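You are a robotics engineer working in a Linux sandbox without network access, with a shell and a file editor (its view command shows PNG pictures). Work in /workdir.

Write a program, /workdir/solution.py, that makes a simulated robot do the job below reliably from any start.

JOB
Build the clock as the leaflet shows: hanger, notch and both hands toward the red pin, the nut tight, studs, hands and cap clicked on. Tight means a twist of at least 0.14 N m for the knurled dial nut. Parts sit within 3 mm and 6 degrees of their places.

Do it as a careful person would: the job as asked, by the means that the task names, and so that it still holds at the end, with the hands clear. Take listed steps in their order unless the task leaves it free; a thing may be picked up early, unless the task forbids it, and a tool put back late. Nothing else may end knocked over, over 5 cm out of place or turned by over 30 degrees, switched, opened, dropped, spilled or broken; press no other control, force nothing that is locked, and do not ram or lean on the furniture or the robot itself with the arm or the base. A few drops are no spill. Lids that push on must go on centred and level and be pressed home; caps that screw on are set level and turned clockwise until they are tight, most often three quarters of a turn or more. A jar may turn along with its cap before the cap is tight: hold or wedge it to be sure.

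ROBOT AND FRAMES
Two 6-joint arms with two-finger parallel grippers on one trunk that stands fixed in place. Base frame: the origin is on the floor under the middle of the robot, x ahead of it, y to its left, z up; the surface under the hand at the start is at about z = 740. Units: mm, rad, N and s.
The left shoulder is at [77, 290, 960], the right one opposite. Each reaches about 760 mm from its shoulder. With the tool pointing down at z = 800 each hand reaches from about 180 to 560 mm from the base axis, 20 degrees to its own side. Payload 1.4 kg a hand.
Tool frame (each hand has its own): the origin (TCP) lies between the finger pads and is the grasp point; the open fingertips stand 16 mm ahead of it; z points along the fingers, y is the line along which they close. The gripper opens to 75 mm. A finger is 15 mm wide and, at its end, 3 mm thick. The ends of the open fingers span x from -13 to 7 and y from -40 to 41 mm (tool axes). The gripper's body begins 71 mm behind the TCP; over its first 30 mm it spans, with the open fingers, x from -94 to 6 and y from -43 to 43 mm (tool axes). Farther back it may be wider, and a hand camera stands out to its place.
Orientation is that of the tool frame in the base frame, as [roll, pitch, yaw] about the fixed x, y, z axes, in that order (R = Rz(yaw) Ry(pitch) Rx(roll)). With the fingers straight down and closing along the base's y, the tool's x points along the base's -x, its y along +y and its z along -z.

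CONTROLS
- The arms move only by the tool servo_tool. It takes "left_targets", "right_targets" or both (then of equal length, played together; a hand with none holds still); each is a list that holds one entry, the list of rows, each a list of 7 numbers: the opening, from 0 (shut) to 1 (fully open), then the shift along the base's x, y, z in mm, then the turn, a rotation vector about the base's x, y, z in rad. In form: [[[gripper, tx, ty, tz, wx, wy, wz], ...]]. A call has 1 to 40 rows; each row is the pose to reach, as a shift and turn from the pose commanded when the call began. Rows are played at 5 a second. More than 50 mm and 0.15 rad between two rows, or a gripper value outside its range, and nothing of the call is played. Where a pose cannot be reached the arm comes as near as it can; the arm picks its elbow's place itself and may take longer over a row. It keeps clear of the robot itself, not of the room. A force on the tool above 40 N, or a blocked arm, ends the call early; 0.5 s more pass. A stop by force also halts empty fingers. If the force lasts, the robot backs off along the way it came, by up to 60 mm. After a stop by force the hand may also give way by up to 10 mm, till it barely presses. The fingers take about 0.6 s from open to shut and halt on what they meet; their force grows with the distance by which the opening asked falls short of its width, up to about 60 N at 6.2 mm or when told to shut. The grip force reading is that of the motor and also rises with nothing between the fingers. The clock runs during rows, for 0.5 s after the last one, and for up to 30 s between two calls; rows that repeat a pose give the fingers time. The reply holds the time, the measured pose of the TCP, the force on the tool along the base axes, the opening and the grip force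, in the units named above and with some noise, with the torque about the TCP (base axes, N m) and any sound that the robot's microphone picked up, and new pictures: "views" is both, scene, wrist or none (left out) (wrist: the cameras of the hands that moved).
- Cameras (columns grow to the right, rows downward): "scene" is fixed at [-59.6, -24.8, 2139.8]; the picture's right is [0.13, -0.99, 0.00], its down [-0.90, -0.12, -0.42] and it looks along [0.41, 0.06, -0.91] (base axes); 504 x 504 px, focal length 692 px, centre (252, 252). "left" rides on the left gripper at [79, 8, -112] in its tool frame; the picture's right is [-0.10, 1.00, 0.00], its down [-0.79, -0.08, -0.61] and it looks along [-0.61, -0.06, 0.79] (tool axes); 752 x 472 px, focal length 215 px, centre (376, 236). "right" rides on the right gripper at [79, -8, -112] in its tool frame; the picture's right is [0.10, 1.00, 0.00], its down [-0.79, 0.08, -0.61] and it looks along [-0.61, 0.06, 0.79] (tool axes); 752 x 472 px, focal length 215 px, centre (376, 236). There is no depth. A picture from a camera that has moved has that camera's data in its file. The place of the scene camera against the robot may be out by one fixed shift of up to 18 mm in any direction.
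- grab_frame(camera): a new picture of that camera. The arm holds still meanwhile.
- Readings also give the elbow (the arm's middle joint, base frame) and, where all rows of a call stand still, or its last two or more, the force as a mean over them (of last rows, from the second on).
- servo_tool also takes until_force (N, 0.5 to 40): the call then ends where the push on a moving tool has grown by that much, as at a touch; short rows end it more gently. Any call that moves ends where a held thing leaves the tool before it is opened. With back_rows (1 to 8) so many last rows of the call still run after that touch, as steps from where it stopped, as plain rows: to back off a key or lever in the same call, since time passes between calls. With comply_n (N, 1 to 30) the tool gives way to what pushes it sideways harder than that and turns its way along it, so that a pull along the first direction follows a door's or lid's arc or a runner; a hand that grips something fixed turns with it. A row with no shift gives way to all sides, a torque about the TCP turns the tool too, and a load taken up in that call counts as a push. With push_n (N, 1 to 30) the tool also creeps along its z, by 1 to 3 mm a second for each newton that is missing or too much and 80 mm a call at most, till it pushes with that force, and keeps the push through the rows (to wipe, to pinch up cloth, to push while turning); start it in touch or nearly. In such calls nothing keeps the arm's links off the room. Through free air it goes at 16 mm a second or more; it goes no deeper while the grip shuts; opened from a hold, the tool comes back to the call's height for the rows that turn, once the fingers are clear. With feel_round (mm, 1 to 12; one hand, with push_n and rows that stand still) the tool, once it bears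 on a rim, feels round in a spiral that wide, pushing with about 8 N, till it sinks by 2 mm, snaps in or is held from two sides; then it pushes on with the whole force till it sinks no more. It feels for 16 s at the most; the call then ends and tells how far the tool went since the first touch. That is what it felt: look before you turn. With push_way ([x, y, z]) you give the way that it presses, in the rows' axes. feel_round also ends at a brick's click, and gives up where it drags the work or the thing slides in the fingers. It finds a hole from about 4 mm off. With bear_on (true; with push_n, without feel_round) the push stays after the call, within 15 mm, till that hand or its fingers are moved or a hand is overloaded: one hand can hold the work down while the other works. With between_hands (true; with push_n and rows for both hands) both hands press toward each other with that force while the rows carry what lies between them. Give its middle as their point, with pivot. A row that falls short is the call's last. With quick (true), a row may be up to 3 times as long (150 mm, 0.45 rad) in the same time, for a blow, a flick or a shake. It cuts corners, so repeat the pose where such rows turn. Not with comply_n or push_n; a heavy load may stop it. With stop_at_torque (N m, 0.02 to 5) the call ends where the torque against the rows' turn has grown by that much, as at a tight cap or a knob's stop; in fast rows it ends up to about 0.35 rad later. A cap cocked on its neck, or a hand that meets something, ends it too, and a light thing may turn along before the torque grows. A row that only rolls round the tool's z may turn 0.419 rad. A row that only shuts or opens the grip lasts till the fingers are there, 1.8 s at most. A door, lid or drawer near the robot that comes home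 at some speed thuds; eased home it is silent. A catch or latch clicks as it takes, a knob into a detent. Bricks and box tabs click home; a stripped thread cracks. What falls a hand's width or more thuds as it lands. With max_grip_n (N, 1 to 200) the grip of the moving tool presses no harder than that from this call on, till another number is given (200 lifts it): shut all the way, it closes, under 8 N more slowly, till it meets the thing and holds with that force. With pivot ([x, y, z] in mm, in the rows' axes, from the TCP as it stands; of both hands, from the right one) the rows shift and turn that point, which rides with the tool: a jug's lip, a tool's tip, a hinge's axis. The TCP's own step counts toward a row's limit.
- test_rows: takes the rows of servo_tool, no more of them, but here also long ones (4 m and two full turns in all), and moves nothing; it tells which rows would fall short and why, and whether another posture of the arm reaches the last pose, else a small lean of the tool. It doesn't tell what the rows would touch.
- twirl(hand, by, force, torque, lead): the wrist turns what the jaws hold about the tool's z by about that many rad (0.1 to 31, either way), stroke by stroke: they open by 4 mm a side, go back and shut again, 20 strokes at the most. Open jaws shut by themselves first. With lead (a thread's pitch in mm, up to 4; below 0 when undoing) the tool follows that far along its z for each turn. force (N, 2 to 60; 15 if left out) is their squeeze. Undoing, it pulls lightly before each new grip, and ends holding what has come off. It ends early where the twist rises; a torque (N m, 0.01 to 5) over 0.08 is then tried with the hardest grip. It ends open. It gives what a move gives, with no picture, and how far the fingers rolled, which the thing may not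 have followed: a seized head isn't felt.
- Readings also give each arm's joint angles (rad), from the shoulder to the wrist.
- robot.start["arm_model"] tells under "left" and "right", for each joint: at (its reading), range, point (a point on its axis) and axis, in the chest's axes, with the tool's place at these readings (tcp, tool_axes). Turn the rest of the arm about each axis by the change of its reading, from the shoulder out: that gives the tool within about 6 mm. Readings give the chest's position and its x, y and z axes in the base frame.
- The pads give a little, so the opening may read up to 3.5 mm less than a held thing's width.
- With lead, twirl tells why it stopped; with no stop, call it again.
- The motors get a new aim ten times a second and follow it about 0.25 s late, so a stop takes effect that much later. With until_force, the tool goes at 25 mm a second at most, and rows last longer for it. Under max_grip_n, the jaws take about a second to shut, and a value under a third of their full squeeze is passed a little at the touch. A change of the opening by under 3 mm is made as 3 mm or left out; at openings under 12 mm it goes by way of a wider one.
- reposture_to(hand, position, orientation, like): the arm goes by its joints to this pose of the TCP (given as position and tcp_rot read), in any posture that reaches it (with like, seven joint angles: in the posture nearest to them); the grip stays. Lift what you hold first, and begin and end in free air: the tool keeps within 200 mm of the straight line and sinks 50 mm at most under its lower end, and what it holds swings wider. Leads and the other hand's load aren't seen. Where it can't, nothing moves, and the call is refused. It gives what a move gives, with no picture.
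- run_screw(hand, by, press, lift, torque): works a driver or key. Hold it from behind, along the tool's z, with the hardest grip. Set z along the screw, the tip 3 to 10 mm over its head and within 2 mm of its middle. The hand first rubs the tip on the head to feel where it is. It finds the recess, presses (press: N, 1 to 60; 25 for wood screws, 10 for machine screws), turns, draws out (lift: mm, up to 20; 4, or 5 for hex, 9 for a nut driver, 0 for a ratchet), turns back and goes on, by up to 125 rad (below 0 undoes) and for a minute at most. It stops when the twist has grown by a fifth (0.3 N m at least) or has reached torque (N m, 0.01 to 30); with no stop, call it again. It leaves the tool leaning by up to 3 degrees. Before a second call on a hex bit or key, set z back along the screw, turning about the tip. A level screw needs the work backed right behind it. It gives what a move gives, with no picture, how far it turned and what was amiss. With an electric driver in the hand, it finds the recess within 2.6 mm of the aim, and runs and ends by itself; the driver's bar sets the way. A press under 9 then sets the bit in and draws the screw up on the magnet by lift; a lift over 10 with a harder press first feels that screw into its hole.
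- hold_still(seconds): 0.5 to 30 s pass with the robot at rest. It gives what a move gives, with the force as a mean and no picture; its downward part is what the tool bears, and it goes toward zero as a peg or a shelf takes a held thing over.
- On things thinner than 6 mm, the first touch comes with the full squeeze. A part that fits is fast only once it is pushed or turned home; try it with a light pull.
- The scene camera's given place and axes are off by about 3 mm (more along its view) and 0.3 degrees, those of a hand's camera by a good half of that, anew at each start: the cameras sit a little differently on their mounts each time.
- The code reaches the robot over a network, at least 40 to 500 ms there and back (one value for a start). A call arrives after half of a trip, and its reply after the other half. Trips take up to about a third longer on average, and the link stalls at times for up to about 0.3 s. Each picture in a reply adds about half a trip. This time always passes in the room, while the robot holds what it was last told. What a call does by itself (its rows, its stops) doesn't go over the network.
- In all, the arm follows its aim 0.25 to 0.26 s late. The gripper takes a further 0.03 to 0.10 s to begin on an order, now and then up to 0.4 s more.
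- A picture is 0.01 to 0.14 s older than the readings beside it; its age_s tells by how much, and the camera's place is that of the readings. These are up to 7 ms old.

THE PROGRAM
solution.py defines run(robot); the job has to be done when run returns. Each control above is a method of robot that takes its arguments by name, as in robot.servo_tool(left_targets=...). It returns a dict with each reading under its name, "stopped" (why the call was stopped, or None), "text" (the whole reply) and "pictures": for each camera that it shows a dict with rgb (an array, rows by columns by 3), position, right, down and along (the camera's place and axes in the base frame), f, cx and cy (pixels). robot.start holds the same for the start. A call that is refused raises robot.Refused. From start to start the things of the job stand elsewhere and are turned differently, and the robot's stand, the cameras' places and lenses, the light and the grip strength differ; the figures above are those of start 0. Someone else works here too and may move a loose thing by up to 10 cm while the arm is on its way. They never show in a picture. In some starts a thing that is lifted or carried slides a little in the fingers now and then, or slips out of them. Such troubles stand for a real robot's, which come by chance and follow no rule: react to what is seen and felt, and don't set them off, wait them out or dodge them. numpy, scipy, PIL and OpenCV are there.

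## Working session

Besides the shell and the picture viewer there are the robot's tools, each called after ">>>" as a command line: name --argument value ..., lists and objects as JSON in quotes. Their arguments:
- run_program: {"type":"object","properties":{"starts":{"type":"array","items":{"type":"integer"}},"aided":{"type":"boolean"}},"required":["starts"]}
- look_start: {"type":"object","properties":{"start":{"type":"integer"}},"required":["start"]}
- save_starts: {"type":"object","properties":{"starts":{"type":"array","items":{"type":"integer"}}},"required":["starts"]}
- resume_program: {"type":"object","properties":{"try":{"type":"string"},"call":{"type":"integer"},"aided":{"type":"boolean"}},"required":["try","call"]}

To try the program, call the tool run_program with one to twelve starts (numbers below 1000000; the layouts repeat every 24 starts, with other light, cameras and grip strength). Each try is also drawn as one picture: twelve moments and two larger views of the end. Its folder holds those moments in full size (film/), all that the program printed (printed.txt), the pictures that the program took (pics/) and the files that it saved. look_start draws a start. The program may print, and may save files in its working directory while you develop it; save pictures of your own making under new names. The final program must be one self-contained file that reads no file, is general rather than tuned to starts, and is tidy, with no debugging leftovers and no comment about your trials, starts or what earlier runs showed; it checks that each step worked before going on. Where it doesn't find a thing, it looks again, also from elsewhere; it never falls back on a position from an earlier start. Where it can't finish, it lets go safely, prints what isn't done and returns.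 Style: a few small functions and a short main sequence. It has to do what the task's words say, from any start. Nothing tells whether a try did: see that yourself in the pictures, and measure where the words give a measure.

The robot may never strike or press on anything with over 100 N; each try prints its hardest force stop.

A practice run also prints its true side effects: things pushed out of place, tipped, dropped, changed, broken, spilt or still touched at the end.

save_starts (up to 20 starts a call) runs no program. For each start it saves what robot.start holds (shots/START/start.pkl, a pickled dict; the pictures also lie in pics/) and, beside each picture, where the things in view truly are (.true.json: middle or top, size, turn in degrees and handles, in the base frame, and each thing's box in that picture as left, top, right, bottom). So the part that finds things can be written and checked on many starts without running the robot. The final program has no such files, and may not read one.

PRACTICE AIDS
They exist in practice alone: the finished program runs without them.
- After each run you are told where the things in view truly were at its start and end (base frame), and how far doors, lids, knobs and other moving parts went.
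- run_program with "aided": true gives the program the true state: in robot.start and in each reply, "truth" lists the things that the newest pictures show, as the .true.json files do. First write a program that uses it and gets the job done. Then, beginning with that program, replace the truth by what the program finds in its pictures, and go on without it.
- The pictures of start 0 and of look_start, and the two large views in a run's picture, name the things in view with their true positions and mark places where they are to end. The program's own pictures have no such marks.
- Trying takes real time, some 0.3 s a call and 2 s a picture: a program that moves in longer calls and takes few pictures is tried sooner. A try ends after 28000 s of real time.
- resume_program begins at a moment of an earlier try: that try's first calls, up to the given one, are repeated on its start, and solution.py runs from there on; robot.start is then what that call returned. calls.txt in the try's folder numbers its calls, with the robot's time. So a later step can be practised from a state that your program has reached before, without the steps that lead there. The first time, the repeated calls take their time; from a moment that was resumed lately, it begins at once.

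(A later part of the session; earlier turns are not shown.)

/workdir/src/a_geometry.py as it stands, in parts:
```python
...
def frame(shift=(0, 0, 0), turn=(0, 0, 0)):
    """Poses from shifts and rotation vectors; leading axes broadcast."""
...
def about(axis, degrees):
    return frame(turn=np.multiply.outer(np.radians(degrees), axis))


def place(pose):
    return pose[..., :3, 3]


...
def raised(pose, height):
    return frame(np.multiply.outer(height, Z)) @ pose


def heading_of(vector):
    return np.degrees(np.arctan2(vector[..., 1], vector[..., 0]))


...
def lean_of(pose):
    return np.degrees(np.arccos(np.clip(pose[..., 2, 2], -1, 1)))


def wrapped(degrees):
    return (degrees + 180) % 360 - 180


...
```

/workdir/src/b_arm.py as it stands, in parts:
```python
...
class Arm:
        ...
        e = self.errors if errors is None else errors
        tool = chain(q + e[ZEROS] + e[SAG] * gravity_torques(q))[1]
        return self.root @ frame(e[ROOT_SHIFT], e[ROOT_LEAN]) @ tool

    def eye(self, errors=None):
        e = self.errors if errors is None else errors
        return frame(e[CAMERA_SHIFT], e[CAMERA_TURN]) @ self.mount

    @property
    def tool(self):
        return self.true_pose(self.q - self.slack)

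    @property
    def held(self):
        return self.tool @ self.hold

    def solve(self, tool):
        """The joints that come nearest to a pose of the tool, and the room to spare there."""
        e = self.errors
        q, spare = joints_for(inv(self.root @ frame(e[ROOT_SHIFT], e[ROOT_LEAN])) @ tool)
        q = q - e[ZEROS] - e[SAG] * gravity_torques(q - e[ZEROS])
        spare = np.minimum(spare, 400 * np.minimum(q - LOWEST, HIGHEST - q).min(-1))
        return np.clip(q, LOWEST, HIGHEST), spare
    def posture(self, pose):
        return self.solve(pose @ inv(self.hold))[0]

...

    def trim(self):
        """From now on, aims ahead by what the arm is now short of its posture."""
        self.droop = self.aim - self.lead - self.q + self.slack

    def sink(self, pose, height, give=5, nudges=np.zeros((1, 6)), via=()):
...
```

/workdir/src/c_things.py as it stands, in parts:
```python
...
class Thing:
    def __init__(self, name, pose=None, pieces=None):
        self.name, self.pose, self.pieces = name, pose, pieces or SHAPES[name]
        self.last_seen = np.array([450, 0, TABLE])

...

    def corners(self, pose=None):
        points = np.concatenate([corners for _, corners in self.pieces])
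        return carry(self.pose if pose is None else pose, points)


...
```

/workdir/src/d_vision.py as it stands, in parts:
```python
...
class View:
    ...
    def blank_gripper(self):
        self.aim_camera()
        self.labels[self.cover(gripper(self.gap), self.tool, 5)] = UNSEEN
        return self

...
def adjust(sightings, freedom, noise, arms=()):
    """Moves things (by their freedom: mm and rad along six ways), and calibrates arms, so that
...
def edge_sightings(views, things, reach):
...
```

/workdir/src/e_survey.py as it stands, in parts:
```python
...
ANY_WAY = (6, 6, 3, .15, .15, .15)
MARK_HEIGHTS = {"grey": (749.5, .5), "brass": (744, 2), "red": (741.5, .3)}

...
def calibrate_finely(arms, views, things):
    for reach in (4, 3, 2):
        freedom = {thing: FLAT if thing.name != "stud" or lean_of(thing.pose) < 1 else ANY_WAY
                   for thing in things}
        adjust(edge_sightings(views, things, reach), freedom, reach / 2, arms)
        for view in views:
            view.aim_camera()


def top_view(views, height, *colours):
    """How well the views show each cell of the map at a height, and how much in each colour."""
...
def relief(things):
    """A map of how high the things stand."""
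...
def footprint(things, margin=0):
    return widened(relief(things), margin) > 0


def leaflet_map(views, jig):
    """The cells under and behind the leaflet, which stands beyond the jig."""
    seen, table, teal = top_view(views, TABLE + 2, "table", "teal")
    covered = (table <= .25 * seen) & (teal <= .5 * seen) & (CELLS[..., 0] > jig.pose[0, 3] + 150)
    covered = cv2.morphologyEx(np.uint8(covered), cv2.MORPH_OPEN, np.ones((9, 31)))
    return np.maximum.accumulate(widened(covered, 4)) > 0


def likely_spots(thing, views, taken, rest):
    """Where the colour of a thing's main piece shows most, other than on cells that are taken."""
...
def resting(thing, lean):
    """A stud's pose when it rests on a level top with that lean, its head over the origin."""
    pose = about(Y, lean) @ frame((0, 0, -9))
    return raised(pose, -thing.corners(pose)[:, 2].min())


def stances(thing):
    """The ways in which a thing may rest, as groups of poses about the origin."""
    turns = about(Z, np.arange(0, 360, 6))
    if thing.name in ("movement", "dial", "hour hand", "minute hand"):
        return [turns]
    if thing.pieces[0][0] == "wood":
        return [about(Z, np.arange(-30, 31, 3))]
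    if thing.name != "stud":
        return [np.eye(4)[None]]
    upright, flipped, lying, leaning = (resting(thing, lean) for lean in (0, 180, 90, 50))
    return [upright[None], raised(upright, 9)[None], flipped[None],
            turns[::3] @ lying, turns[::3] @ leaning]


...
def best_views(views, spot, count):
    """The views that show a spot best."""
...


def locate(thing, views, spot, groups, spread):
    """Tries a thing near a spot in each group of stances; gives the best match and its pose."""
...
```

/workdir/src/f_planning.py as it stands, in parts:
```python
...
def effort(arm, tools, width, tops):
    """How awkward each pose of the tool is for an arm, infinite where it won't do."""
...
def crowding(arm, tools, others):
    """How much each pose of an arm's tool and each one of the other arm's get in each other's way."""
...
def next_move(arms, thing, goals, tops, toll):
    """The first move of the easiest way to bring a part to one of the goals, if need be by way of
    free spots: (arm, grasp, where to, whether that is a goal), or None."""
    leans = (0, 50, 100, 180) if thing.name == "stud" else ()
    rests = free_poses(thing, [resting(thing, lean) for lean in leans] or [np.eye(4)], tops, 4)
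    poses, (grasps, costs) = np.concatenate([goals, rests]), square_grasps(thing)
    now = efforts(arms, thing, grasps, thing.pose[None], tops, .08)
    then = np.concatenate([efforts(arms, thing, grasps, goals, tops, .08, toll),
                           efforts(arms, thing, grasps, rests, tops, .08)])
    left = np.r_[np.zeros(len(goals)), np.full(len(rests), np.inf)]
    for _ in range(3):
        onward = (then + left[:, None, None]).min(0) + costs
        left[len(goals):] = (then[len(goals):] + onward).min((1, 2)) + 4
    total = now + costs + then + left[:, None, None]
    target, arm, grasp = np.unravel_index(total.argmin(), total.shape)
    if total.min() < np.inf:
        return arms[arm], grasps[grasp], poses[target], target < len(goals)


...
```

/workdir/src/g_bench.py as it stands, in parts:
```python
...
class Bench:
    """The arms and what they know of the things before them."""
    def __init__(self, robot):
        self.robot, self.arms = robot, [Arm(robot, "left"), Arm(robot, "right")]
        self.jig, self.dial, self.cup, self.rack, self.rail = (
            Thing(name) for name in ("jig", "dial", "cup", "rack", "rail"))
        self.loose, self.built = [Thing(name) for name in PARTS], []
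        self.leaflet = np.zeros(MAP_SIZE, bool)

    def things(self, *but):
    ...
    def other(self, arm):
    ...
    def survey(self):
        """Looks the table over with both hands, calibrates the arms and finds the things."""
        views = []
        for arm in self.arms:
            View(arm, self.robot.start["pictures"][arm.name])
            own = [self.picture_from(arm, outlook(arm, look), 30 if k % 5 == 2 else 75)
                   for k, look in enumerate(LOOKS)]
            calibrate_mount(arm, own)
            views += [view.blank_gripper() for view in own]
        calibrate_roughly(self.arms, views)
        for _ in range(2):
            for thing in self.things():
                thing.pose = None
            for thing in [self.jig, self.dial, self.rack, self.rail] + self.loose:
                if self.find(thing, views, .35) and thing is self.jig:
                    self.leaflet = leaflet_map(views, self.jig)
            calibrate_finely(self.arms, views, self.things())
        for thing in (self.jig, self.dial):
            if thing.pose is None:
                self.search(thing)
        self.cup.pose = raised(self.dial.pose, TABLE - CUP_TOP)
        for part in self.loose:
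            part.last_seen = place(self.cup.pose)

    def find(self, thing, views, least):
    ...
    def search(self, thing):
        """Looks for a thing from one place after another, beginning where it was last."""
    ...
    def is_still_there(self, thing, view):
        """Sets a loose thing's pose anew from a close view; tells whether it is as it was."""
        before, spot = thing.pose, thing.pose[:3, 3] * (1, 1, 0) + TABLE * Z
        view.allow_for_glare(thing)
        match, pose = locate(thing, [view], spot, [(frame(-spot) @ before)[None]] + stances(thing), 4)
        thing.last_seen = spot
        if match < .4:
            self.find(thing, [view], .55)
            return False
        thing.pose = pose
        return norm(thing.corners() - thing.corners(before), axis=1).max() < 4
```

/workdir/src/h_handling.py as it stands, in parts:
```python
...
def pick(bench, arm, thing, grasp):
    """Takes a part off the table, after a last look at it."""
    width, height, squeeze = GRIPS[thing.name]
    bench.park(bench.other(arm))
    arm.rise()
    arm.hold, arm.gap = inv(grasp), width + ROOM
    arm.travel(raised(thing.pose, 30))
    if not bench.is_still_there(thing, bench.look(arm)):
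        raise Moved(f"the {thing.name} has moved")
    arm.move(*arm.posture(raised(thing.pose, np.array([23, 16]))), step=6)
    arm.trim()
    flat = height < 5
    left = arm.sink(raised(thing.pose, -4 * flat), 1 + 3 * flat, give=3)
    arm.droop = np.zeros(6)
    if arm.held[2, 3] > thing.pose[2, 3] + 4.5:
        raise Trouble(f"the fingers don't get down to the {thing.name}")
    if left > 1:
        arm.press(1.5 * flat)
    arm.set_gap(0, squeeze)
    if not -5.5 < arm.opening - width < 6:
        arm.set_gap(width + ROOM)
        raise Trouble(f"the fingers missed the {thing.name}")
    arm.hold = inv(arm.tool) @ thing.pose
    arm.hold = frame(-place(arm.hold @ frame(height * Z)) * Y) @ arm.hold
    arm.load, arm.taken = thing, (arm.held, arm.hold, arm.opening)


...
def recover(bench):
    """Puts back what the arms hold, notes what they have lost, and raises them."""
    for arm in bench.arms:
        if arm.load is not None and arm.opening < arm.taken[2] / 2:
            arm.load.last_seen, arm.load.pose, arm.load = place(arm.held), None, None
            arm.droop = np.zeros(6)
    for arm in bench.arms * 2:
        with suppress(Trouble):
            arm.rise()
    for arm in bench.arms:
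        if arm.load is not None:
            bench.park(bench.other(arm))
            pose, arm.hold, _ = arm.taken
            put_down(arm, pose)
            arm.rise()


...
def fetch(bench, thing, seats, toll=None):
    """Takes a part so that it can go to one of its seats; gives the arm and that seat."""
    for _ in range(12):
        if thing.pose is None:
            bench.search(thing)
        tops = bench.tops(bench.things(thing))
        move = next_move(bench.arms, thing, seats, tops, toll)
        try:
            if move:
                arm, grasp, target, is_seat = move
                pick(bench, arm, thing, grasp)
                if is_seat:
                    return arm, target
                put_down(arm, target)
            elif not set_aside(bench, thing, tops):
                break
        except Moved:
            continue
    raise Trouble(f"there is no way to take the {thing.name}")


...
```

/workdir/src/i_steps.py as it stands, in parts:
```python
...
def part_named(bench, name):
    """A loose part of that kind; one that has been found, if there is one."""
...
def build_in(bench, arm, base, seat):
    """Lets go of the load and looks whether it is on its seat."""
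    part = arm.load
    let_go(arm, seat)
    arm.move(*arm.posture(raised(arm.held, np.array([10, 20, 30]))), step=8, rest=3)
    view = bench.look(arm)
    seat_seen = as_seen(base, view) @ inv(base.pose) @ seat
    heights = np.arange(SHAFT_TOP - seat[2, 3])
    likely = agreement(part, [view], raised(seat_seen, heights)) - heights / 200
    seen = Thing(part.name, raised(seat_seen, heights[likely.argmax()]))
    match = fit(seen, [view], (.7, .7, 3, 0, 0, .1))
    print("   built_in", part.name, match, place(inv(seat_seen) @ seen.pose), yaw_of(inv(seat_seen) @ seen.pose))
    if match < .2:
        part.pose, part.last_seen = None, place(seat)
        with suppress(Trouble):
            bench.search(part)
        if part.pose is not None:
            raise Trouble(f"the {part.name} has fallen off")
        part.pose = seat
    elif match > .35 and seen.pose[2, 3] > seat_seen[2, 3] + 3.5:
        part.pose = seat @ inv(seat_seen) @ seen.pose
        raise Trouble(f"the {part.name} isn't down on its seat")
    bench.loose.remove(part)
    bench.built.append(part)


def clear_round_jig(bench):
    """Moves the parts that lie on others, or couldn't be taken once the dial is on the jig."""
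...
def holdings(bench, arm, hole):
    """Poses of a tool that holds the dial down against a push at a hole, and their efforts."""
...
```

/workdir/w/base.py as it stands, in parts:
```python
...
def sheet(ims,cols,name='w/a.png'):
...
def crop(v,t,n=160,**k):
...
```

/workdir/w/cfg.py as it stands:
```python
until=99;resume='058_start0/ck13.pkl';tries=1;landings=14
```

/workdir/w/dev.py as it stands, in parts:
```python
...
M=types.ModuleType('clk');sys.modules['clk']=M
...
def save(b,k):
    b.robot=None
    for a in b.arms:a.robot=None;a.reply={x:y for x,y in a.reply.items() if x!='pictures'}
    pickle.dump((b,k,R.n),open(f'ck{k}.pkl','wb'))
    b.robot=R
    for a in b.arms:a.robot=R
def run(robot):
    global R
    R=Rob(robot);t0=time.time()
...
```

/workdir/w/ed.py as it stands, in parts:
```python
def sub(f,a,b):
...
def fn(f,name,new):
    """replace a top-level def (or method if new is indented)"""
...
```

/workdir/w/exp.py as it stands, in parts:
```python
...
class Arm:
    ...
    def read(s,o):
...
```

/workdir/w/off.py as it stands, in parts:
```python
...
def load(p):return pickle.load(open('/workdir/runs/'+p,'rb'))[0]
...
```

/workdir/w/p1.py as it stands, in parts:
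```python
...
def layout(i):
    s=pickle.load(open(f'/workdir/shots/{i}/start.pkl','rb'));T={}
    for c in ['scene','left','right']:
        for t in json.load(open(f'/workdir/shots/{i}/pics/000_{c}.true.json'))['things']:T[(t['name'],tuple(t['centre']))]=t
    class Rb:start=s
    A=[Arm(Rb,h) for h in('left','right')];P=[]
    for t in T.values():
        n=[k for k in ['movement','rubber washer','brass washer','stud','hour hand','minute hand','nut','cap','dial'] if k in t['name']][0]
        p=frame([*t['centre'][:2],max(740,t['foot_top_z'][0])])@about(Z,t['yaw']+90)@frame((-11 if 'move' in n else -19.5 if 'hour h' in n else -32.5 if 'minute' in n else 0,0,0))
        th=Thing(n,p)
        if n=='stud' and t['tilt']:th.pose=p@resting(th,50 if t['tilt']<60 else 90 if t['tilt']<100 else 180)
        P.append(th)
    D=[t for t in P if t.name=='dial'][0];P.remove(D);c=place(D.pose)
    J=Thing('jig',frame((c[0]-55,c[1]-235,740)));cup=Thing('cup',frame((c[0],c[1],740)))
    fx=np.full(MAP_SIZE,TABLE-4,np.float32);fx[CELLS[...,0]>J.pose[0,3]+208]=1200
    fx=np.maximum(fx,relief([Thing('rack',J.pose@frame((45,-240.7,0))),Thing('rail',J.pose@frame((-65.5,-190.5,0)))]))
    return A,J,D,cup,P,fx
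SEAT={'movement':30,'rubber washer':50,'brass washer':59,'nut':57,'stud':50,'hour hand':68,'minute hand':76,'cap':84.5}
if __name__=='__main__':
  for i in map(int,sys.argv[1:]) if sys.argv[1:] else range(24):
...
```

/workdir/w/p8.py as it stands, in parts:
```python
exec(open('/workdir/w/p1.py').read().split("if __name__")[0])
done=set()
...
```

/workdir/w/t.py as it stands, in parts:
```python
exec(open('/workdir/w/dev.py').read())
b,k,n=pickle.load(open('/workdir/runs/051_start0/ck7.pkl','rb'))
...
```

```bash
cd /workdir; python3 - <<'E'
exec(open('/workdir/w/ed.py').read())
sub('b','''    def trim(self):
        """From now on, aims ahead by what the arm is now short of its posture."""
        self.droop = self.aim - self.lead - self.q + self.slack
''','''    def trim(self, joints=1):
        """From now on, aims ahead by what these joints are now short of their posture."""
        self.droop = (self.aim - self.lead - self.q + self.slack) * joints
''')
sub('h','    arm.trim()\n','    arm.trim(AXES @ Y)\n')
sub('c','''    def corners(self''','''    @property
    def floor(self):
        """The height of the top that it lies on."""
        lowest = self.corners()[:, 2].min()
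        return lowest if lowest > TABLE + 12 else TABLE

    def corners(self''')
fn('g','find','''    def floors(self, thing):
        """The level tops on which a thing may lie: their heights, and the cells where it can't."""
        others = [other for other in self.things(thing, self.dial)
                  if (thing.name, other.name) not in (("stud", "nut"), ("dial", "cup"))]
        yield CUP_TOP if thing is self.dial else TABLE, self.leaflet | footprint(others)
        if thing.is_lost:
            tops = relief(self.things(thing))
            for top, cells in zip(*np.unique(tops[tops > 0], return_counts=True)):
                if cells > 500:
                    yield float(top), tops != top

    def find(self, thing, views, least):
        """Looks for a thing all over the views; tells whether it was found."""
        size, results = np.ptp(thing.pieces[0][1][:, 1]), [(least, None)]
        for k, (floor, taken) in enumerate(self.floors(thing)):
            for spot in likely_spots(thing, views, taken, floor):
                match, pose = locate(thing, views, spot, stances(thing), max(3, size / 14))
                results.append((match - .1 * (k > 0), pose))
        thing.pose = max(results, key=lambda result: result[0])[1]
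        return thing.pose is not None
''')
fn('e','find','')
sub('c','self.last_seen = np.array([450, 0, TABLE])','self.last_seen, self.is_lost = np.array([450, 0, TABLE]), False')
sub('g','thing.pose[:3, 3] * (1, 1, 0) + TABLE * Z','place(thing.pose) * (1, 1, 0) + thing.floor * Z')
sub('h','''        tops = bench.tops(bench.things(thing))
        move = next_move''','''        tops = bench.tops(bench.things(thing))
        tops[abs(tops - thing.floor) < 1] -= 4
        move = next_move''')
sub('h','''            arm.load.last_seen, arm.load.pose, arm.load = place(arm.held), None, None
            arm.droop = np.zeros(6)''','''            arm.load.lose(place(arm.held))
            arm.load, arm.droop = None, np.zeros(6)''')
sub('c','''    def corners(self''','''    def lose(self, spot):
        """Notes that it has fallen off somewhere near a spot."""
        self.pose, self.last_seen, self.has_fallen = None, spot, True

    def corners(self''')
sub('c','self.last_seen, self.is_lost =','self.last_seen, self.has_fallen =')
sub('g','thing.is_lost','thing.has_fallen')
sub('i','part.pose, part.last_seen = None, place(seat)','part.lose(place(seat))')
sub('/workdir/w/dev.py',"for a in b.arms:a.robot=R\n    else","for a in b.arms:a.robot=R\n        for t in b.things()+b.loose:t.__dict__.setdefault('has_fallen',False)\n    else")
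E
tail -5 src/e_survey.py
cat > w/dry.py <<'E'
exec(open('/workdir/w/p1.py').read().split("if __name__")[0])
f=lambda T:'%d/%d'%(wrapped(heading_of(T[:3,1])-90),np.degrees(np.arcsin(-T[2,0])))+(' R%d'%np.degrees(np.arcsin(T[2,1])) if abs(T[2,1])>.05 else '')
OUT=[]
def pick(b,a,t,g):
    a.load,a.hold=t,inv(g);T=t.pose@g;tops=b.tops(b.things(t));c=effort(a,T[None],GRIPS[t.name][0],tops)[0]
    OUT.append(f'{a.name[0]}:{t.name[:4]}{t.pose[:2,3].astype(int)}'+(f'L{lean_of(t.pose):.0f}' if lean_of(t.pose)>2 else '')+f' {f(T)} e{c:.1f}')
def put_down(a,p):OUT.append(f'-> {p[:2,3].astype(int)} L{lean_of(p):.0f} {f(p@inv(a.hold))};');a.load.pose=p;a.load=None
def bench(i):
    A,J,D,cup,P,fx=layout(i)
    b=Bench.__new__(Bench);b.arms=A;b.jig,b.dial,b.cup=J,D,cup;b.rack=Thing('rack',J.pose@frame((45,-240.7,0)));b.rail=Thing('rail',J.pose@frame((-65.5,-190.5,0)));b.loose=P;b.built=[];b.leaflet=CELLS[...,0]>J.pose[0,3]+208
    return b
def do(b,name,seats,toll=None,down=0):
    n=len(OUT);t=part_named(b,name)
    try:
        a,s=fetch(b,t,seats,toll);OUT.append('=> '+f(s@inv(a.hold))+' |')
        if len(OUT)==n+2 and float(OUT[n].split('e')[-1])<4:del OUT[n:]
    except Trouble as e:OUT.append(f'FAIL {name} {t.pose[:2,3]} |');s=seats[0]
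    t.pose=raised(s,-down);b.loose.remove(t);b.built.append(t)
if __name__=='__main__':
  for i in map(int,sys.argv[1:]) if sys.argv[1:] else range(24):
    b=bench(i);OUT.clear();t0=time.time();J=b.jig.pose;clear_round_jig(b);OUT.append('||')
    do(b,'movement',raised(J,30)[None]);do(b,'rubber washer',raised(J,50)@TURNS,down=4);b.dial.pose=D=raised(J,49)
    do(b,'brass washer',raised(D,10)@TURNS,down=4);do(b,'nut',raised(D,11.5)@TURNS,down=-2)
    for hole in STUD_HOLES:
        helps={a:holdings(b,b.other(a),hole) for a in b.arms}
        do(b,'stud',D@frame(hole+Z)@TURNS,lambda a,T:(crowding(a,T,helps[a][0])+helps[a][1]).min(1,initial=np.inf))
    for n,(h,_) in SEATS.items():do(b,n,raised(D,h)@(TURNS if n=='cap' else TURNS[:1]))
    print(i,J[:2,3].astype(int),'%.0fs'%(time.time()-t0),' '.join(OUT),flush=True)
E
(python3 w/dry.py $(seq 0 11) > /tmp/d1.txt 2>&1 &  python3 w/dry.py $(seq 12 23) > /tmp/d2.txt 2>&1; wait); cat /tmp/d1.txt /tmp/d2.txt
```

```text
        unusual = .04 + .1 * (trial.corners()[:, 2].min() > spot[2] + 4)
        results.append((match - unusual * (group is not groups[0]), trial.pose))
    return max(results, key=lambda result: result[0])


0 [520  50] 20s || r:stud[ 671 -122] 19/40 e1.2 -> [370   0] L0 50/40; l:stud[370   0] -40/25 e0.1 => -10/25 |
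1 [570 100] 16s ||
2 [520   0] 24s || FAIL nut [ 743. -293.] | r:stud[ 392 -348] -13/24 e0.1 -> [370   0] L0 40/25; l:stud[370   0] -40/29 e0.1 => -30/29 | FAIL stud [ 739. -244.] | l:hour[513 273] -22/29 e0.7 -> [300   0] L0 -110/29; r:hour[300   0] 100/29 e0.4 => 10/29 | l:minu[667 145] -3/40 e1.0 -> [300   0] L0 -110/40; r:minu[300   0] 120/29 e0.6 => 0/29 |
3 [570 100] 16s || r:stud[ 635 -258]L90 -50/34 e3.0 -> [370   0] L90 50/34; l:stud[370   0]L90 -143/-29 e5.6 => -40/60 |
4 [520 100] 14s ||
5 [520 150] 16s || l:stud[543 -36] 0/34 e4.4 => -30/34 | l:stud[672 169] -5/34 e1.6 -> [370   0] L0 -50/35; r:stud[370   0] 50/40 e0.5 => 59/40 |
6 [520 100] 14s ||
7 [570 150] 18s l:cap[720 158] -40/54 e4.0 -> [370 -70] L0 -70/54; || l:stud[531  54] 48/55 e6.6 => -40/55 |
8 [520 100] 26s || FAIL nut [ 720. -173.] | r:stud[581 -10]L180 46/40 e0.7 -> [300   0] L180 100/40; l:stud[300   0]L180 -90/54 e1.9 -> [339  71] L100 140/-24; l:stud[339  71]L100 -40/0 e1.2 -> [364 -66] L50 -30/49; r:stud[364 -66]L50 -30/0 e1.4 => 50/49 |
9 [570   0] 20s || l:hour[537 427] 39/25 e0.3 -> [300   0] L0 -90/25; r:hour[300   0] 90/34 e0.4 => 20/34 | l:minu[530 214] 178/49 einf => -10/50 | r:cap[ 594 -138] -48/29 e4.3 => 30/29 |
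Traceback (most recent call last):
  File "/workdir/w/dry.py", line 26, in <module>
    do(b,'stud',D@frame(hole+Z)@TURNS,lambda a,T:(crowding(a,T,helps[a][0])+helps[a][1]).min(1,initial=np.inf))
    ~~^^^^^^^^^^^^^^^^^^^^^^^^^^^^^^^^^^^^^^^^^^^^^^^^^^^^^^^^^^^^^^^^^^^^^^^^^^^^^^^^^^^^^^^^^^^^^^^^^^^^^^^^^
  File "/workdir/w/dry.py", line 13, in do
    n=len(OUT);t=part_named(b,name)
                 ~~~~~~~~~~^^^^^^^^
  File "/workdir/src/i_steps.py", line 14, in part_named
    return min((part for part in bench.loose if part.name == name), key=lambda part: part.pose is None)
ValueError: min() iterable argument is empty
12 [520  50] 22s || r:stud[540 -62]L50 42/44 R7 e4.3 -> [362  36] L50 52/44 R7; r:stud[362  36]L50 158/0 e2.0 => 59/49 | r:stud[ 611 -173] 11/29 e0.4 -> [362  36] L0 49/29; l:stud[362  36] -40/25 e0.1 => -10/25 |
13 [520 150] 18s l:stud[509 226] 90/15 e1.7 -> [266  48] L0 -50/15; ||
Traceback (most recent call last):
  File "/workdir/w/dry.py", line 26, in <module>
    do(b,'stud',D@frame(hole+Z)@TURNS,lambda a,T:(crowding(a,T,helps[a][0])+helps[a][1]).min(1,initial=np.inf))
    ~~^^^^^^^^^^^^^^^^^^^^^^^^^^^^^^^^^^^^^^^^^^^^^^^^^^^^^^^^^^^^^^^^^^^^^^^^^^^^^^^^^^^^^^^^^^^^^^^^^^^^^^^^^
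  File "/workdir/w/dry.py", line 13, in do
    n=len(OUT);t=part_named(b,name)
                 ~~~~~~~~~~^^^^^^^^
  File "/workdir/src/i_steps.py", line 14, in part_named
    return min((part for part in bench.loose if part.name == name), key=lambda part: part.pose is None)
ValueError: min() iterable argument is empty
```

```bash
cd /workdir; cat > w/sv.py <<'E'
# surveys offline -> w/svN.pkl (Bench), and picture of leaflet maps
exec(open('/workdir/w/base.py').read())
ims=[]
for s in map(int,sys.argv[1:]):
    A,W,T=load(s);b=Bench.__new__(Bench);b.arms=A
    b.jig,b.dial,b.cup,b.rack,b.rail=(Thing(n) for n in("jig","dial","cup","rack","rail"));b.loose,b.built=[Thing(n) for n in PARTS],[];b.leaflet=np.zeros(MAP_SIZE,bool)
    it=iter(W);own={a:iter([v for v in W if v.arm is a]) for a in A};LOOKS=[LOOKS[0]]*(len(W)//2)
    b.picture_from=lambda a,t,g:next(own[a])
    class Rb:start=dict(pictures=dict(left=dict(rgb=W[0].rgb,f=1,cx=0,cy=0),right=dict(rgb=W[0].rgb,f=1,cx=0,cy=0)))
    b.robot=Rb;t0=time.time();b.survey();del b.picture_from;b.robot=None
    for a in A:a.robot=None;a.reply=None
    c=CELLS[b.leaflet];print(s,'%.0fs'%(time.time()-t0),place(b.jig.pose),'leaflet',c.min(0),c.max(0),[t.name for t in b.loose if t.pose is None],flush=True)
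    pickle.dump(b,open(f'/workdir/w/sv{s}.pkl','wb'))
E
(python3 w/sv.py 2 3 7 8 11 > /tmp/d1.txt 2>&1 &  python3 w/sv.py 12 18 20 21 22 23 > /tmp/d2.txt 2>&1; wait); cat /tmp/d1.txt /tmp/d2.txt
python3 - <<'E'
exec(open('/workdir/w/ed.py').read())
sub('/workdir/w/dry.py','def bench(i):\n','def bench(i):\n    if os.path.exists(f"/workdir/w/sv{i}.pkl"):return pickle.load(open(f"/workdir/w/sv{i}.pkl","rb"))\n')
sub('/workdir/w/dry.py','b.leaflet=CELLS[...,0]>J.pose[0,3]+208','b.leaflet=(CELLS[...,0]>J.pose[0,3]+208)&(abs(CELLS[...,1]-J.pose[1,3])<200)')
sub('/workdir/w/dry.py','    n=len(OUT);t=part','    if not any(t.name==name for t in b.loose):return OUT.append("(hidden)")\n    n=len(OUT);t=part')
E
(python3 w/dry.py 2 3 7 8 10 11 12 14 > /tmp/d1.txt 2>&1 &  python3 w/dry.py $(seq 15 23) > /tmp/d2.txt 2>&1; wait); cat /tmp/d1.txt /tmp/d2.txt
```

```text
2 33s [518.96   1.59 740.  ] leaflet [ 740. -700.] [898. 698.] []
3 32s [563.9  104.89 740.  ] leaflet [ 712. -700.] [898. 698.] []
7 28s [559.98 148.79 740.  ] leaflet [ 706. -700.] [898. 698.] []
8 30s [514.06  94.39 740.  ] leaflet [ 662. -700.] [898. 698.] ['hour hand']
11 32s [569.18   3.76 740.  ] leaflet [ 744. -700.] [898. 698.] []
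12 30s [509.37  49.55 740.  ] leaflet [ 656. -700.] [898. 698.] []
18 27s [514.37 150.05 740.  ] leaflet [ 662. -700.] [898. 698.] ['hour hand']
20 37s [563.92 101.22 740.  ] leaflet [ 710. -700.] [898. 698.] []
21 35s [508.3  -49.09 740.  ] leaflet [ 656. -700.] [898. 698.] []
22 29s [ 511.78 -148.5   740.  ] leaflet [ 658. -700.] [898. 698.] ['hour hand']
23 26s [522.81 147.17 740.  ] leaflet [ 670. -700.] [898. 698.] ['hour hand']
2 [518   1] 20s || r:stud[ 687 -253] 0/40 e1.0 -> [370  70] L0 50/40; l:stud[370  70] -40/29 e0.1 => -29/29 | l:hour[512 275] -12/40 e0.5 -> [298   0] L0 -100/40; r:hour[298   0] 100/29 e0.4 => 10/29 | l:minu[666 147] -2/40 e1.0 -> [298   0] L0 -110/40; r:minu[298   0] 120/29 e0.6 => 0/29 |
3 [563 104] 26s || r:stud[ 622 -239]L103 -55/47 R3 e5.2 -> [412 -56] L180 120/-29; l:stud[412 -56]L180 -50/54 e1.6 -> [293   5] L100 140/-24; l:stud[293   5]L100 -40/0 e1.2 -> [405 -53] L50 -20/49; r:stud[405 -53]L50 -20/4 e1.1 => 50/55 |
7 [559 148] 17s l:cap[710 157] -40/49 e4.1 -> [426 -40] L0 -40/49; || l:stud[520  53] 50/45 e5.9 => -29/45 | r:stud[ 589 -246] 10/29 e0.3 -> [370   0] L0 40/29; l:stud[370   0] -39/25 e0.1 => -9/24 |
Traceback (most recent call last):
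  File "/workdir/w/dry.py", line 29, in <module>
    for n,(h,_) in SEATS.items():do(b,n,raised(D,h)@(TURNS if n=='cap' else TURNS[:1]))
                                 ~~^^^^^^^^^^^^^^^^^^^^^^^^^^^^^^^^^^^^^^^^^^^^^^^^^^^^
  File "/workdir/w/dry.py", line 17, in do
    a,s=fetch(b,t,seats,toll);OUT.append('=> '+f(s@inv(a.hold))+' |')
        ~~~~~^^^^^^^^^^^^^^^^
  File "/workdir/src/h_handling.py", line 107, in fetch
    bench.search(thing)
    ~~~~~~~~~~~~^^^^^^^
  File "/workdir/src/g_bench.py", line 116, in search
    views.append(self.picture_from(arm, tool, 60).blank_gripper())
                 ~~~~~~~~~~~~~~~~~^^^^^^^^^^^^^^^
  File "/workdir/src/g_bench.py", line 59, in picture_from
    self.park(self.other(arm))
    ~~~~~~~~~^^^^^^^^^^^^^^^^^
  File "/workdir/src/g_bench.py", line 46, in park
    arm.rise()
    ~~~~~~~~^^
  File "/workdir/src/b_arm.py", line 133, in rise
    with suppress(self.robot.Refused):
                  ^^^^^^^^^^^^^^^^^^
AttributeError: 'NoneType' object has no attribute 'Refused'
15 [520  50] 18s l:stud[437  70] 0/29 e0.3 -> [354  62] L0 -40/29; || r:stud[533 -55] 92/45 e2.0 -> [354  62] L0 60/45; l:stud[354  62] -40/25 e0.1 => -10/24 | (hidden) r:minu[413  13] 17/40 e0.5 -> [300   0] L0 90/40; l:minu[300   0] -90/29 e0.3 => 0/29 |
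16 [520  50] 22s || r:stud[ 482 -345] -8/24 e0.1 -> [300   0] L0 50/25; l:stud[300   0] -50/24 e0.1 => -10/25 |
17 [520 100] 16s || l:cap[668 118] -63/55 e4.0 => -60/55 |
Traceback (most recent call last):
  File "/workdir/w/dry.py", line 29, in <module>
    for n,(h,_) in SEATS.items():do(b,n,raised(D,h)@(TURNS if n=='cap' else TURNS[:1]))
                                 ~~^^^^^^^^^^^^^^^^^^^^^^^^^^^^^^^^^^^^^^^^^^^^^^^^^^^^
  File "/workdir/w/dry.py", line 17, in do
    a,s=fetch(b,t,seats,toll);OUT.append('=> '+f(s@inv(a.hold))+' |')
        ~~~~~^^^^^^^^^^^^^^^^
  File "/workdir/src/h_handling.py", line 107, in fetch
    bench.search(thing)
    ~~~~~~~~~~~~^^^^^^^
  File "/workdir/src/g_bench.py", line 116, in search
    views.append(self.picture_from(arm, tool, 60).blank_gripper())
                 ~~~~~~~~~~~~~~~~~^^^^^^^^^^^^^^^
  File "/workdir/src/g_bench.py", line 59, in picture_from
    self.park(self.other(arm))
    ~~~~~~~~~^^^^^^^^^^^^^^^^^
  File "/workdir/src/g_bench.py", line 46, in park
    arm.rise()
    ~~~~~~~~^^
  File "/workdir/src/b_arm.py", line 133, in rise
    with suppress(self.robot.Refused):
                  ^^^^^^^^^^^^^^^^^^
AttributeError: 'NoneType' object has no attribute 'Refused'
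```

```bash
cd /workdir; cat > /tmp/t.py <<'E'
exec(open('/workdir/w/base.py').read())
ims=[]
for s in (3,21,12,8,18,22,23,20):
    b=pickle.load(open(f'w/sv{s}.pkl','rb'));A,W,T=load(s)
    for a,c in zip(A,b.arms):a.errors,a.mount=c.errors,c.mount
    for v in W:v.blank_gripper()
    off=np.array([t for t in T if t['name']=='poured dial'][0]['centre'])-place(b.dial.pose);off[2]=0
    for t in T:
        if 'stud' in t['name'] and (t['tilt'] or t['centre'][2]>750):
            m=min([u for u in b.loose if u.name=='stud'],key=lambda u:norm(place(u.pose)+off-t['centre']));print(s,t['centre'],t['tilt'],lean_of(m.pose),place(m.pose)+off)
            ims+=[crop(v,m) for v in best_views(W,place(m.pose),2)]
        if 'hour hand' in t['name'] and s in(8,18,22,23):
            h=Thing('hour hand',frame(np.array([*t['centre'][:2],740])-off)@about(Z,t['yaw']+90)@frame((-19.5,0,0)));print(s,t['centre'],place(b.dial.pose)+off,[round(fit(Thing(h.name,h.pose),[v],FLAT),2) for v in best_views(W,place(h.pose),6)])
            ims+=[crop(v,h) for v in best_views(W,place(h.pose),6)]
sheet(ims,8)
E
python3 /tmp/t.py
```

```text
3 [631.0, -250.0, 747.0] 92 102.85430165237673 [ 629.32 -244.45  749.63]
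21 [558.0, -183.0, 747.0] 92 37.46495284163282 [ 564.6  -183.46  739.69]
12 [535.0, -59.0, 746.0] 48 49.801765622419886 [539.27 -60.15 742.19]
8 [581.0, -10.0, 747.0] 180 178.2290384392671 [577.59 -10.85 754.5 ]
8 [446.0, 272.0, 744.0] [575. 335. 792.] [np.float64(0.95), np.float64(0.96), np.float64(0.94), np.float64(0.96), np.float64(0.98), np.float64(0.96)]
18 [628.0, 307.0, 744.0] [575. 385. 792.] [0, np.float64(0.93), np.float64(0.7), np.float64(0.96), np.float64(0.41), 0]
22 [567.0, 170.0, 744.0] [575.  85. 792.] [np.float64(0.9), 0, np.float64(0.14), np.float64(0.94), np.float64(0.95), np.float64(0.94)]
23 [279.0, 472.0, 744.0] [575. 385. 792.] [np.float64(0.94), np.float64(0.95), np.float64(0.96), np.float64(0.97)]
20 [426.0, -118.0, 756.0] 0 0.0 [ 426.91 -119.    749.  ]
```

View /workdir/w/a.png

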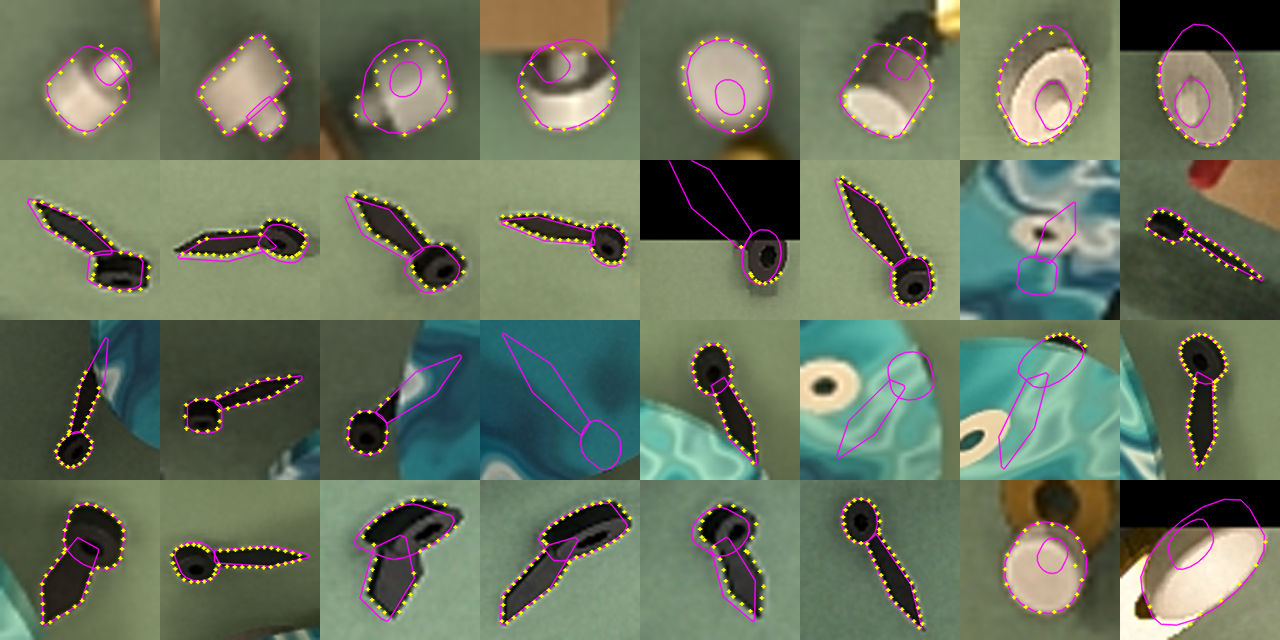

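```bash
cd /workdir; cat > /tmp/t.py <<'E'
exec(open('/workdir/w/base.py').read())
ims=[]
for s in (8,18,22,23):
    b=pickle.load(open(f'w/sv{s}.pkl','rb'));A,W,T=load(s)
    for a,c in zip(A,b.arms):a.errors,a.mount=c.errors,c.mount
    for v in W:v.blank_gripper()
    h=part_named(b,'hour hand');fl,taken=next(b.floors(h))
    print(s,[t['centre'] for t in T if 'hour hand' in t['name']],[(np.round(p[:2]).tolist(),round(locate(h,W,p,stances(h),3)[0],2)) for p in likely_spots(h,W,taken,fl)],place(part_named(b,'minute hand').pose),place(part_named(b,'movement').pose))
    seen,table,own=top_view(W,744,'table','black');im=np.uint8(np.clip(own/(own+table+.2*seen+.1),0,1)*255);im=np.dstack([im,im,np.maximum(im,taken*np.uint8(120))]);ims.append(im[::-1,::-1])
sheet(ims,2)
E
python3 /tmp/t.py
```

```text
8 [[446.0, 272.0, 744.0]] [([382.0, -608.0], np.float64(0.14)), ([524.0, -600.0], np.float64(0.11)), ([238.0, -598.0], np.float64(0.08)), ([256.0, -596.0], np.float64(0.13)), ([248.0, -606.0], 0), ([448.0, -604.0], np.float64(0.15)), ([262.0, -606.0], np.float64(0.24)), ([498.0, -598.0], np.float64(0.15))] [357.21 490.23 740.  ] [312.14 296.79 740.  ]
18 [[628.0, 307.0, 744.0]] [([386.0, -554.0], np.float64(0.05)), ([244.0, -542.0], np.float64(0.23)), ([298.0, -552.0], np.float64(0.13)), ([280.0, -556.0], np.float64(0.16)), ([266.0, -544.0], np.float64(0.08)), ([244.0, -572.0], 0), ([260.0, -566.0], np.float64(0.11)), ([226.0, -608.0], 0)] [527.62 480.35 740.  ] [337.88 312.64 740.  ]
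22 [[567.0, 170.0, 744.0]] [([356.0, 558.0], np.float64(0.05)), ([386.0, 554.0], np.float64(0.04)), ([372.0, 556.0], np.float64(0.08)), ([386.0, 576.0], np.float64(0.09)), ([238.0, 544.0], np.float64(0.17)), ([250.0, 556.0], 0), ([408.0, 582.0], np.float64(0.07)), ([288.0, 556.0], 0)] [386.04  54.39 740.  ] [304.36 117.34 740.  ]
23 [[279.0, 472.0, 744.0]] [([442.0, -542.0], np.float64(0.17)), ([386.0, -570.0], np.float64(0.08)), ([278.0, -546.0], np.float64(0.13)), ([256.0, -550.0], 0), ([392.0, -558.0], 0), ([452.0, -570.0], np.float64(0.06)), ([602.0, -590.0], np.float64(0.14)), ([230.0, -544.0], np.float64(0.21))] [495.69 315.   740.  ] [419.41 131.33 740.  ]
```

View /workdir/w/a.png

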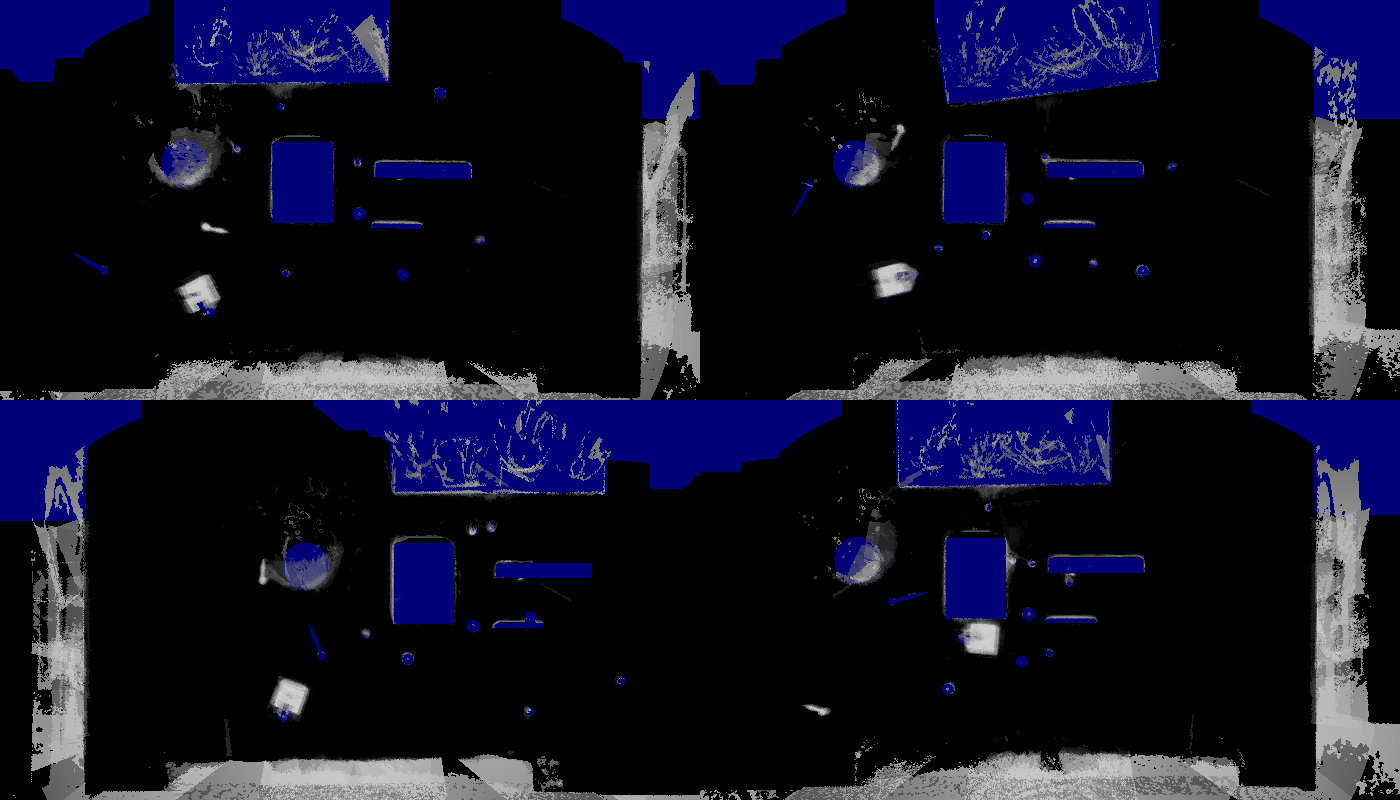

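```bash
cd /workdir; python3 - <<'E'
exec(open('/workdir/w/ed.py').read())
sub('e','''        freedom = {thing: FLAT if thing.name != "stud" or lean_of(thing.pose) < 1 else ANY_WAY
                   for thing in things}
        adjust(edge_sightings(views, things, reach), freedom, reach / 2, arms)
''','''        adjust(edge_sightings(views, things, reach), dict.fromkeys(things, FLAT), reach / 2, arms)
''')
sub('e','''def leaflet_map(''','''def table_map(views):
    """The cells that the table's top covers."""
    seen, table = top_view(views, TABLE, "table")
    bare = cv2.morphologyEx(np.uint8(table > .6 * seen), cv2.MORPH_OPEN, np.ones((15, 15)))
    return cv2.fillConvexPoly(bare, cv2.convexHull(cv2.findNonZero(bare)), 1) > 0


def leaflet_map(''')
sub('e','''    upright, flipped, lying, leaning = (resting(thing, lean) for lean in (0, 180, 90, 50))
    return [upright[None], raised(upright, 9)[None], flipped[None],
            turns[::3] @ lying, turns[::3] @ leaning]
''','''    upright, flipped, lying, leaning = (resting(thing, lean) for lean in (0, 180, 90, 50))
    return [upright[None], raised(upright, 9)[None], flipped[None],
            *np.split(turns[::2] @ lying, 6), *np.split(turns[::2] @ leaning, 6)]
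''')
sub('e','''        results.append((match - unusual * (group is not groups[0]), trial.pose))
''','''        results.append((match - unusual * (group is not groups[0]), trial.pose))
        if results[1][0] > SURE:
            break
''')
sub('e','MARK_HEIGHTS =','SURE = .85                              # a match that leaves no doubt\nMARK_HEIGHTS =')
sub('g','''                results.append((match - .1 * (k > 0), pose))
''','''                results.append((match - .1 * (k > 0), pose))
                if match > SURE:
                    break
''')
sub('g','self.leaflet | footprint(others)','~self.table | self.leaflet | footprint(others)')
sub('g','self.leaflet = np.zeros(MAP_SIZE, bool)','self.table, self.leaflet = np.ones(MAP_SIZE, bool), np.zeros(MAP_SIZE, bool)')
sub('g','''        for _ in range(2):
            for thing in self.things():
                thing.pose = None
            for thing in [self.jig, self.dial, self.rack, self.rail] + self.loose:
                if self.find(thing, views, .35) and thing is self.jig:
                    self.leaflet = leaflet_map(views, self.jig)
            calibrate_finely(self.arms, views, self.things())
        for thing in (self.jig, self.dial):
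            if thing.pose is None:
                self.search(thing)
        self.cup.pose = raised(self.dial.pose, TABLE - CUP_TOP)
        for part in self.loose:
            part.last_seen = place(self.cup.pose)
''','''        for _ in range(2):
            for thing in self.things():
                thing.pose = None
            self.table = table_map(views)
            for thing in (self.jig, self.dial):
                if not self.find(thing, views, .35):
                    self.search(thing)
            self.leaflet = leaflet_map(views, self.jig)
            self.cup.pose = raised(self.dial.pose, TABLE - CUP_TOP)
            for thing in [self.rack, self.rail] + self.loose:
                thing.last_seen = place(self.cup.pose)
                self.find(thing, views, .35)
            calibrate_finely(self.arms, views, self.things())
''')
sub('f','leans = (0, 50, 100, 180)','leans = (0, 50, 90, 180)')
sub('/workdir/w/dev.py',"        for t in b.things()+b.loose:t.__dict__","        b.__dict__.setdefault('table',np.ones(M.MAP_SIZE,bool))\n        for t in b.things()+b.loose:t.__dict__")
sub('/workdir/w/sv.py',"    pickle.dump(","""    off=np.array([t for t in T if t['name']=='poured dial'][0]['centre'])-place(b.dial.pose);off[2]=0;bad=[]
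    for u in b.loose:
        if u.pose is None:continue
        c=u.corners();c=(c.min(0)+c.max(0))/2 if 'hand' not in u.name else place(u.pose@frame((19.5 if 'hour' in u.name else 32.5,0,4)))
        t=min([t for t in T if u.name in t['name'] and(u.name!='nut' or 1)],key=lambda t:norm(c+off-t['centre']));e=c+off-t['centre']
        if norm(e[:2])>6 and u.name!='movement' or abs(lean_of(u.pose)-t['tilt'])>5 or t['tilt']:bad.append((u.name,e.round().tolist(),round(lean_of(u.pose)),t['tilt']))
    print('   ',bad,CELLS[b.table].min(0),CELLS[b.table].max(0))
    pickle.dump(""")
E
(python3 w/sv.py 2 3 7 8 11 > /tmp/d1.txt 2>&1 &  python3 w/sv.py 12 18 20 21 22 23 > /tmp/d2.txt 2>&1; wait); cat /tmp/d1.txt /tmp/d2.txt
sed -i 's/b.loose=P;/b.loose=P;b.table=np.ones(MAP_SIZE,bool);/' w/dry.py
(python3 w/dry.py 3 8 10 11 14 > /tmp/d1.txt 2>&1 &  python3 w/dry.py $(seq 18 23) > /tmp/d2.txt 2>&1; wait); cat /tmp/d1.txt /tmp/d2.txt
```

```text
2 36s [518.96   1.59 740.  ] leaflet [ 740. -700.] [898. 698.] []
    [] [ 112. -678.] [898. 684.]
3 28s [563.79 104.77 740.  ] leaflet [ 712. -700.] [898. 698.] []
    [('stud', [4.0, -1.0, -0.0], 90, 92)] [ 158. -576.] [898. 698.]
7 29s [560.   148.76 740.  ] leaflet [ 706. -700.] [898. 698.] []
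    [] [ 156. -532.] [898. 698.]
8 40s [513.98  94.41 740.  ] leaflet [ 662. -700.] [898. 698.] []
    [('stud', [-7.0, -1.0, 0.0], 0, 0), ('stud', [-3.0, -1.0, 0.0], 180, 180)] [ 104. -588.] [898. 698.]
11 44s [569.18   3.76 740.  ] leaflet [ 744. -700.] [898. 698.] []
    [] [ 100. -676.] [898. 686.]
12 37s [509.35  49.56 740.  ] leaflet [ 656. -700.] [898. 698.] []
    [('stud', [-2.0, -1.0, 2.0], 50, 48)] [ 104. -632.] [898. 698.]
18 31s [514.39 150.03 740.  ] leaflet [ 662. -700.] [898. 698.] []
    [] [ 112. -530.] [898. 698.]
20 34s [563.92 101.22 740.  ] leaflet [ 710. -700.] [898. 698.] []
    [] [ 160. -578.] [898. 698.]
21 32s [508.2  -49.07 740.  ] leaflet [ 656. -700.] [898. 698.] []
    [('stud', [1.0, -2.0, -0.0], 90, 92)] [ 104. -700.] [898. 632.]
22 43s [ 511.64 -148.55  740.  ] leaflet [ 658. -700.] [898. 698.] []
    [('stud', [-1.0, -5.0, -0.0], 90, 0)] [ 110. -700.] [898. 530.]
23 24s [522.74 147.25 740.  ] leaflet [ 670. -700.] [898. 698.] []
    [] [ 120. -532.] [898. 698.]
3 [563 104] 17s || r:stud[ 623 -238]L90 -62/40 e4.6 -> [405 -50] L90 -40/40; r:stud[405 -50]L90 -40/-29 e5.7 => 50/59 |
8 [513  94] 49s || r:stud[574 -16]L180 40/40 e1.2 -> [370   0] L180 50/40; r:stud[370   0]L180 40/25 e0.1 -> [370 -70] L180 40/25; r:stud[370 -70]L180 40/25 e0.1 -> [370 -70] L180 40/25; r:stud[370 -70]L180 40/25 e0.1 -> [370 -70] L180 40/25; r:stud[370 -70]L180 40/25 e0.1 -> [370 -70] L180 40/25; r:stud[370 -70]L180 40/25 e0.1 -> [370 -70] L180 40/25; r:stud[370 -70]L180 40/25 e0.1 -> [370 -70] L180 40/25; r:stud[370 -70]L180 40/25 e0.1 -> [370 -70] L180 40/25; r:stud[370 -70]L180 40/25 e0.1 -> [370 -70] L180 40/25; r:stud[370 -70]L180 40/25 e0.1 -> [370 -70] L180 40/25; r:stud[370 -70]L180 40/25 e0.1 -> [370 -70] L180 40/25; r:stud[370 -70]L180 40/25 e0.1 ->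 [370 -70] L180 40/25; FAIL stud [370. -70.] |
10 [520 100] 15s || r:stud[ 533 -246] 6/25 e0.2 -> [312  -2] L0 50/25; l:stud[312  -2] -50/25 e0.1 => -10/24 | (hidden)
11 [569   3] 22s || r:stud[ 680 -226] 10/40 e0.9 -> [392 -20] L0 50/40; l:stud[392 -20] -40/29 e0.2 => -29/29 | r:stud[ 768 -239] 31/50 R-16 e4.3 -> [426  42] L0 61/50 R-16; r:stud[426  42] 50/29 e0.2 => 30/29 | l:hour[462 127] 23/24 e0.4 -> [336 -62] L0 -90/25; r:hour[336 -62] 90/34 e0.5 => 20/34 |
14 [520  50] 16s || r:stud[ 631 -278] 7/29 e0.5 -> [370   0] L0 39/29; l:stud[370   0] -40/25 e0.1 => -10/24 | (hidden) l:hour[483 528] 71/25 e0.4 -> [300   0] L0 -90/24; r:hour[300   0] 100/34 e0.5 => 20/34 |
18 [514 150] 17s l:cap[428 127] -10/29 e0.2 -> [350  96] L0 -40/29; ||
19 [570 150] 15s || l:minu[500 252] -11/39 e1.0 -> [370  70] L0 29/39; l:minu[370  70] -110/29 e0.7 => 20/29 |
20 [563 101] 20s r:stud[ 420 -117] 30/25 e0.1 -> [346 -66] L0 40/25; || l:stud[629 244] -10/29 e0.5 -> [370   0] L0 -40/29; r:stud[370   0] 49/34 e0.3 => 30/34 | FAIL cap [726.69  57.73] |
21 [508 -49] 22s || r:stud[ 670 -385] -10/40 e0.8 -> [370  72] L0 50/40; l:stud[370  72] -40/29 e0.1 => -29/29 | r:stud[ 547 -189]L90 91/15 e2.8 -> [362  -3] L50 59/55; r:stud[362  -3]L50 59/4 e0.9 => 30/55 | l:cap[647 -29] -36/46 R-15 e3.9 -> [400  64] L0 -36/46 R-15; r:cap[400  64] 50/34 e0.3 => 60/34 |
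22 [ 511 -148] 17s || r:stud[ 270 -372]L90 69/-29 e5.2 => 29/59 |
23 [522 147] 22s r:stud[578  73] 80/49 e6.7 -> [376 -64] L0 49/49; || l:stud[684 122] -50/50 e5.5 -> [376 -64] L0 -60/50; r:stud[376 -64] 40/40 e0.5 => 60/39 |
```

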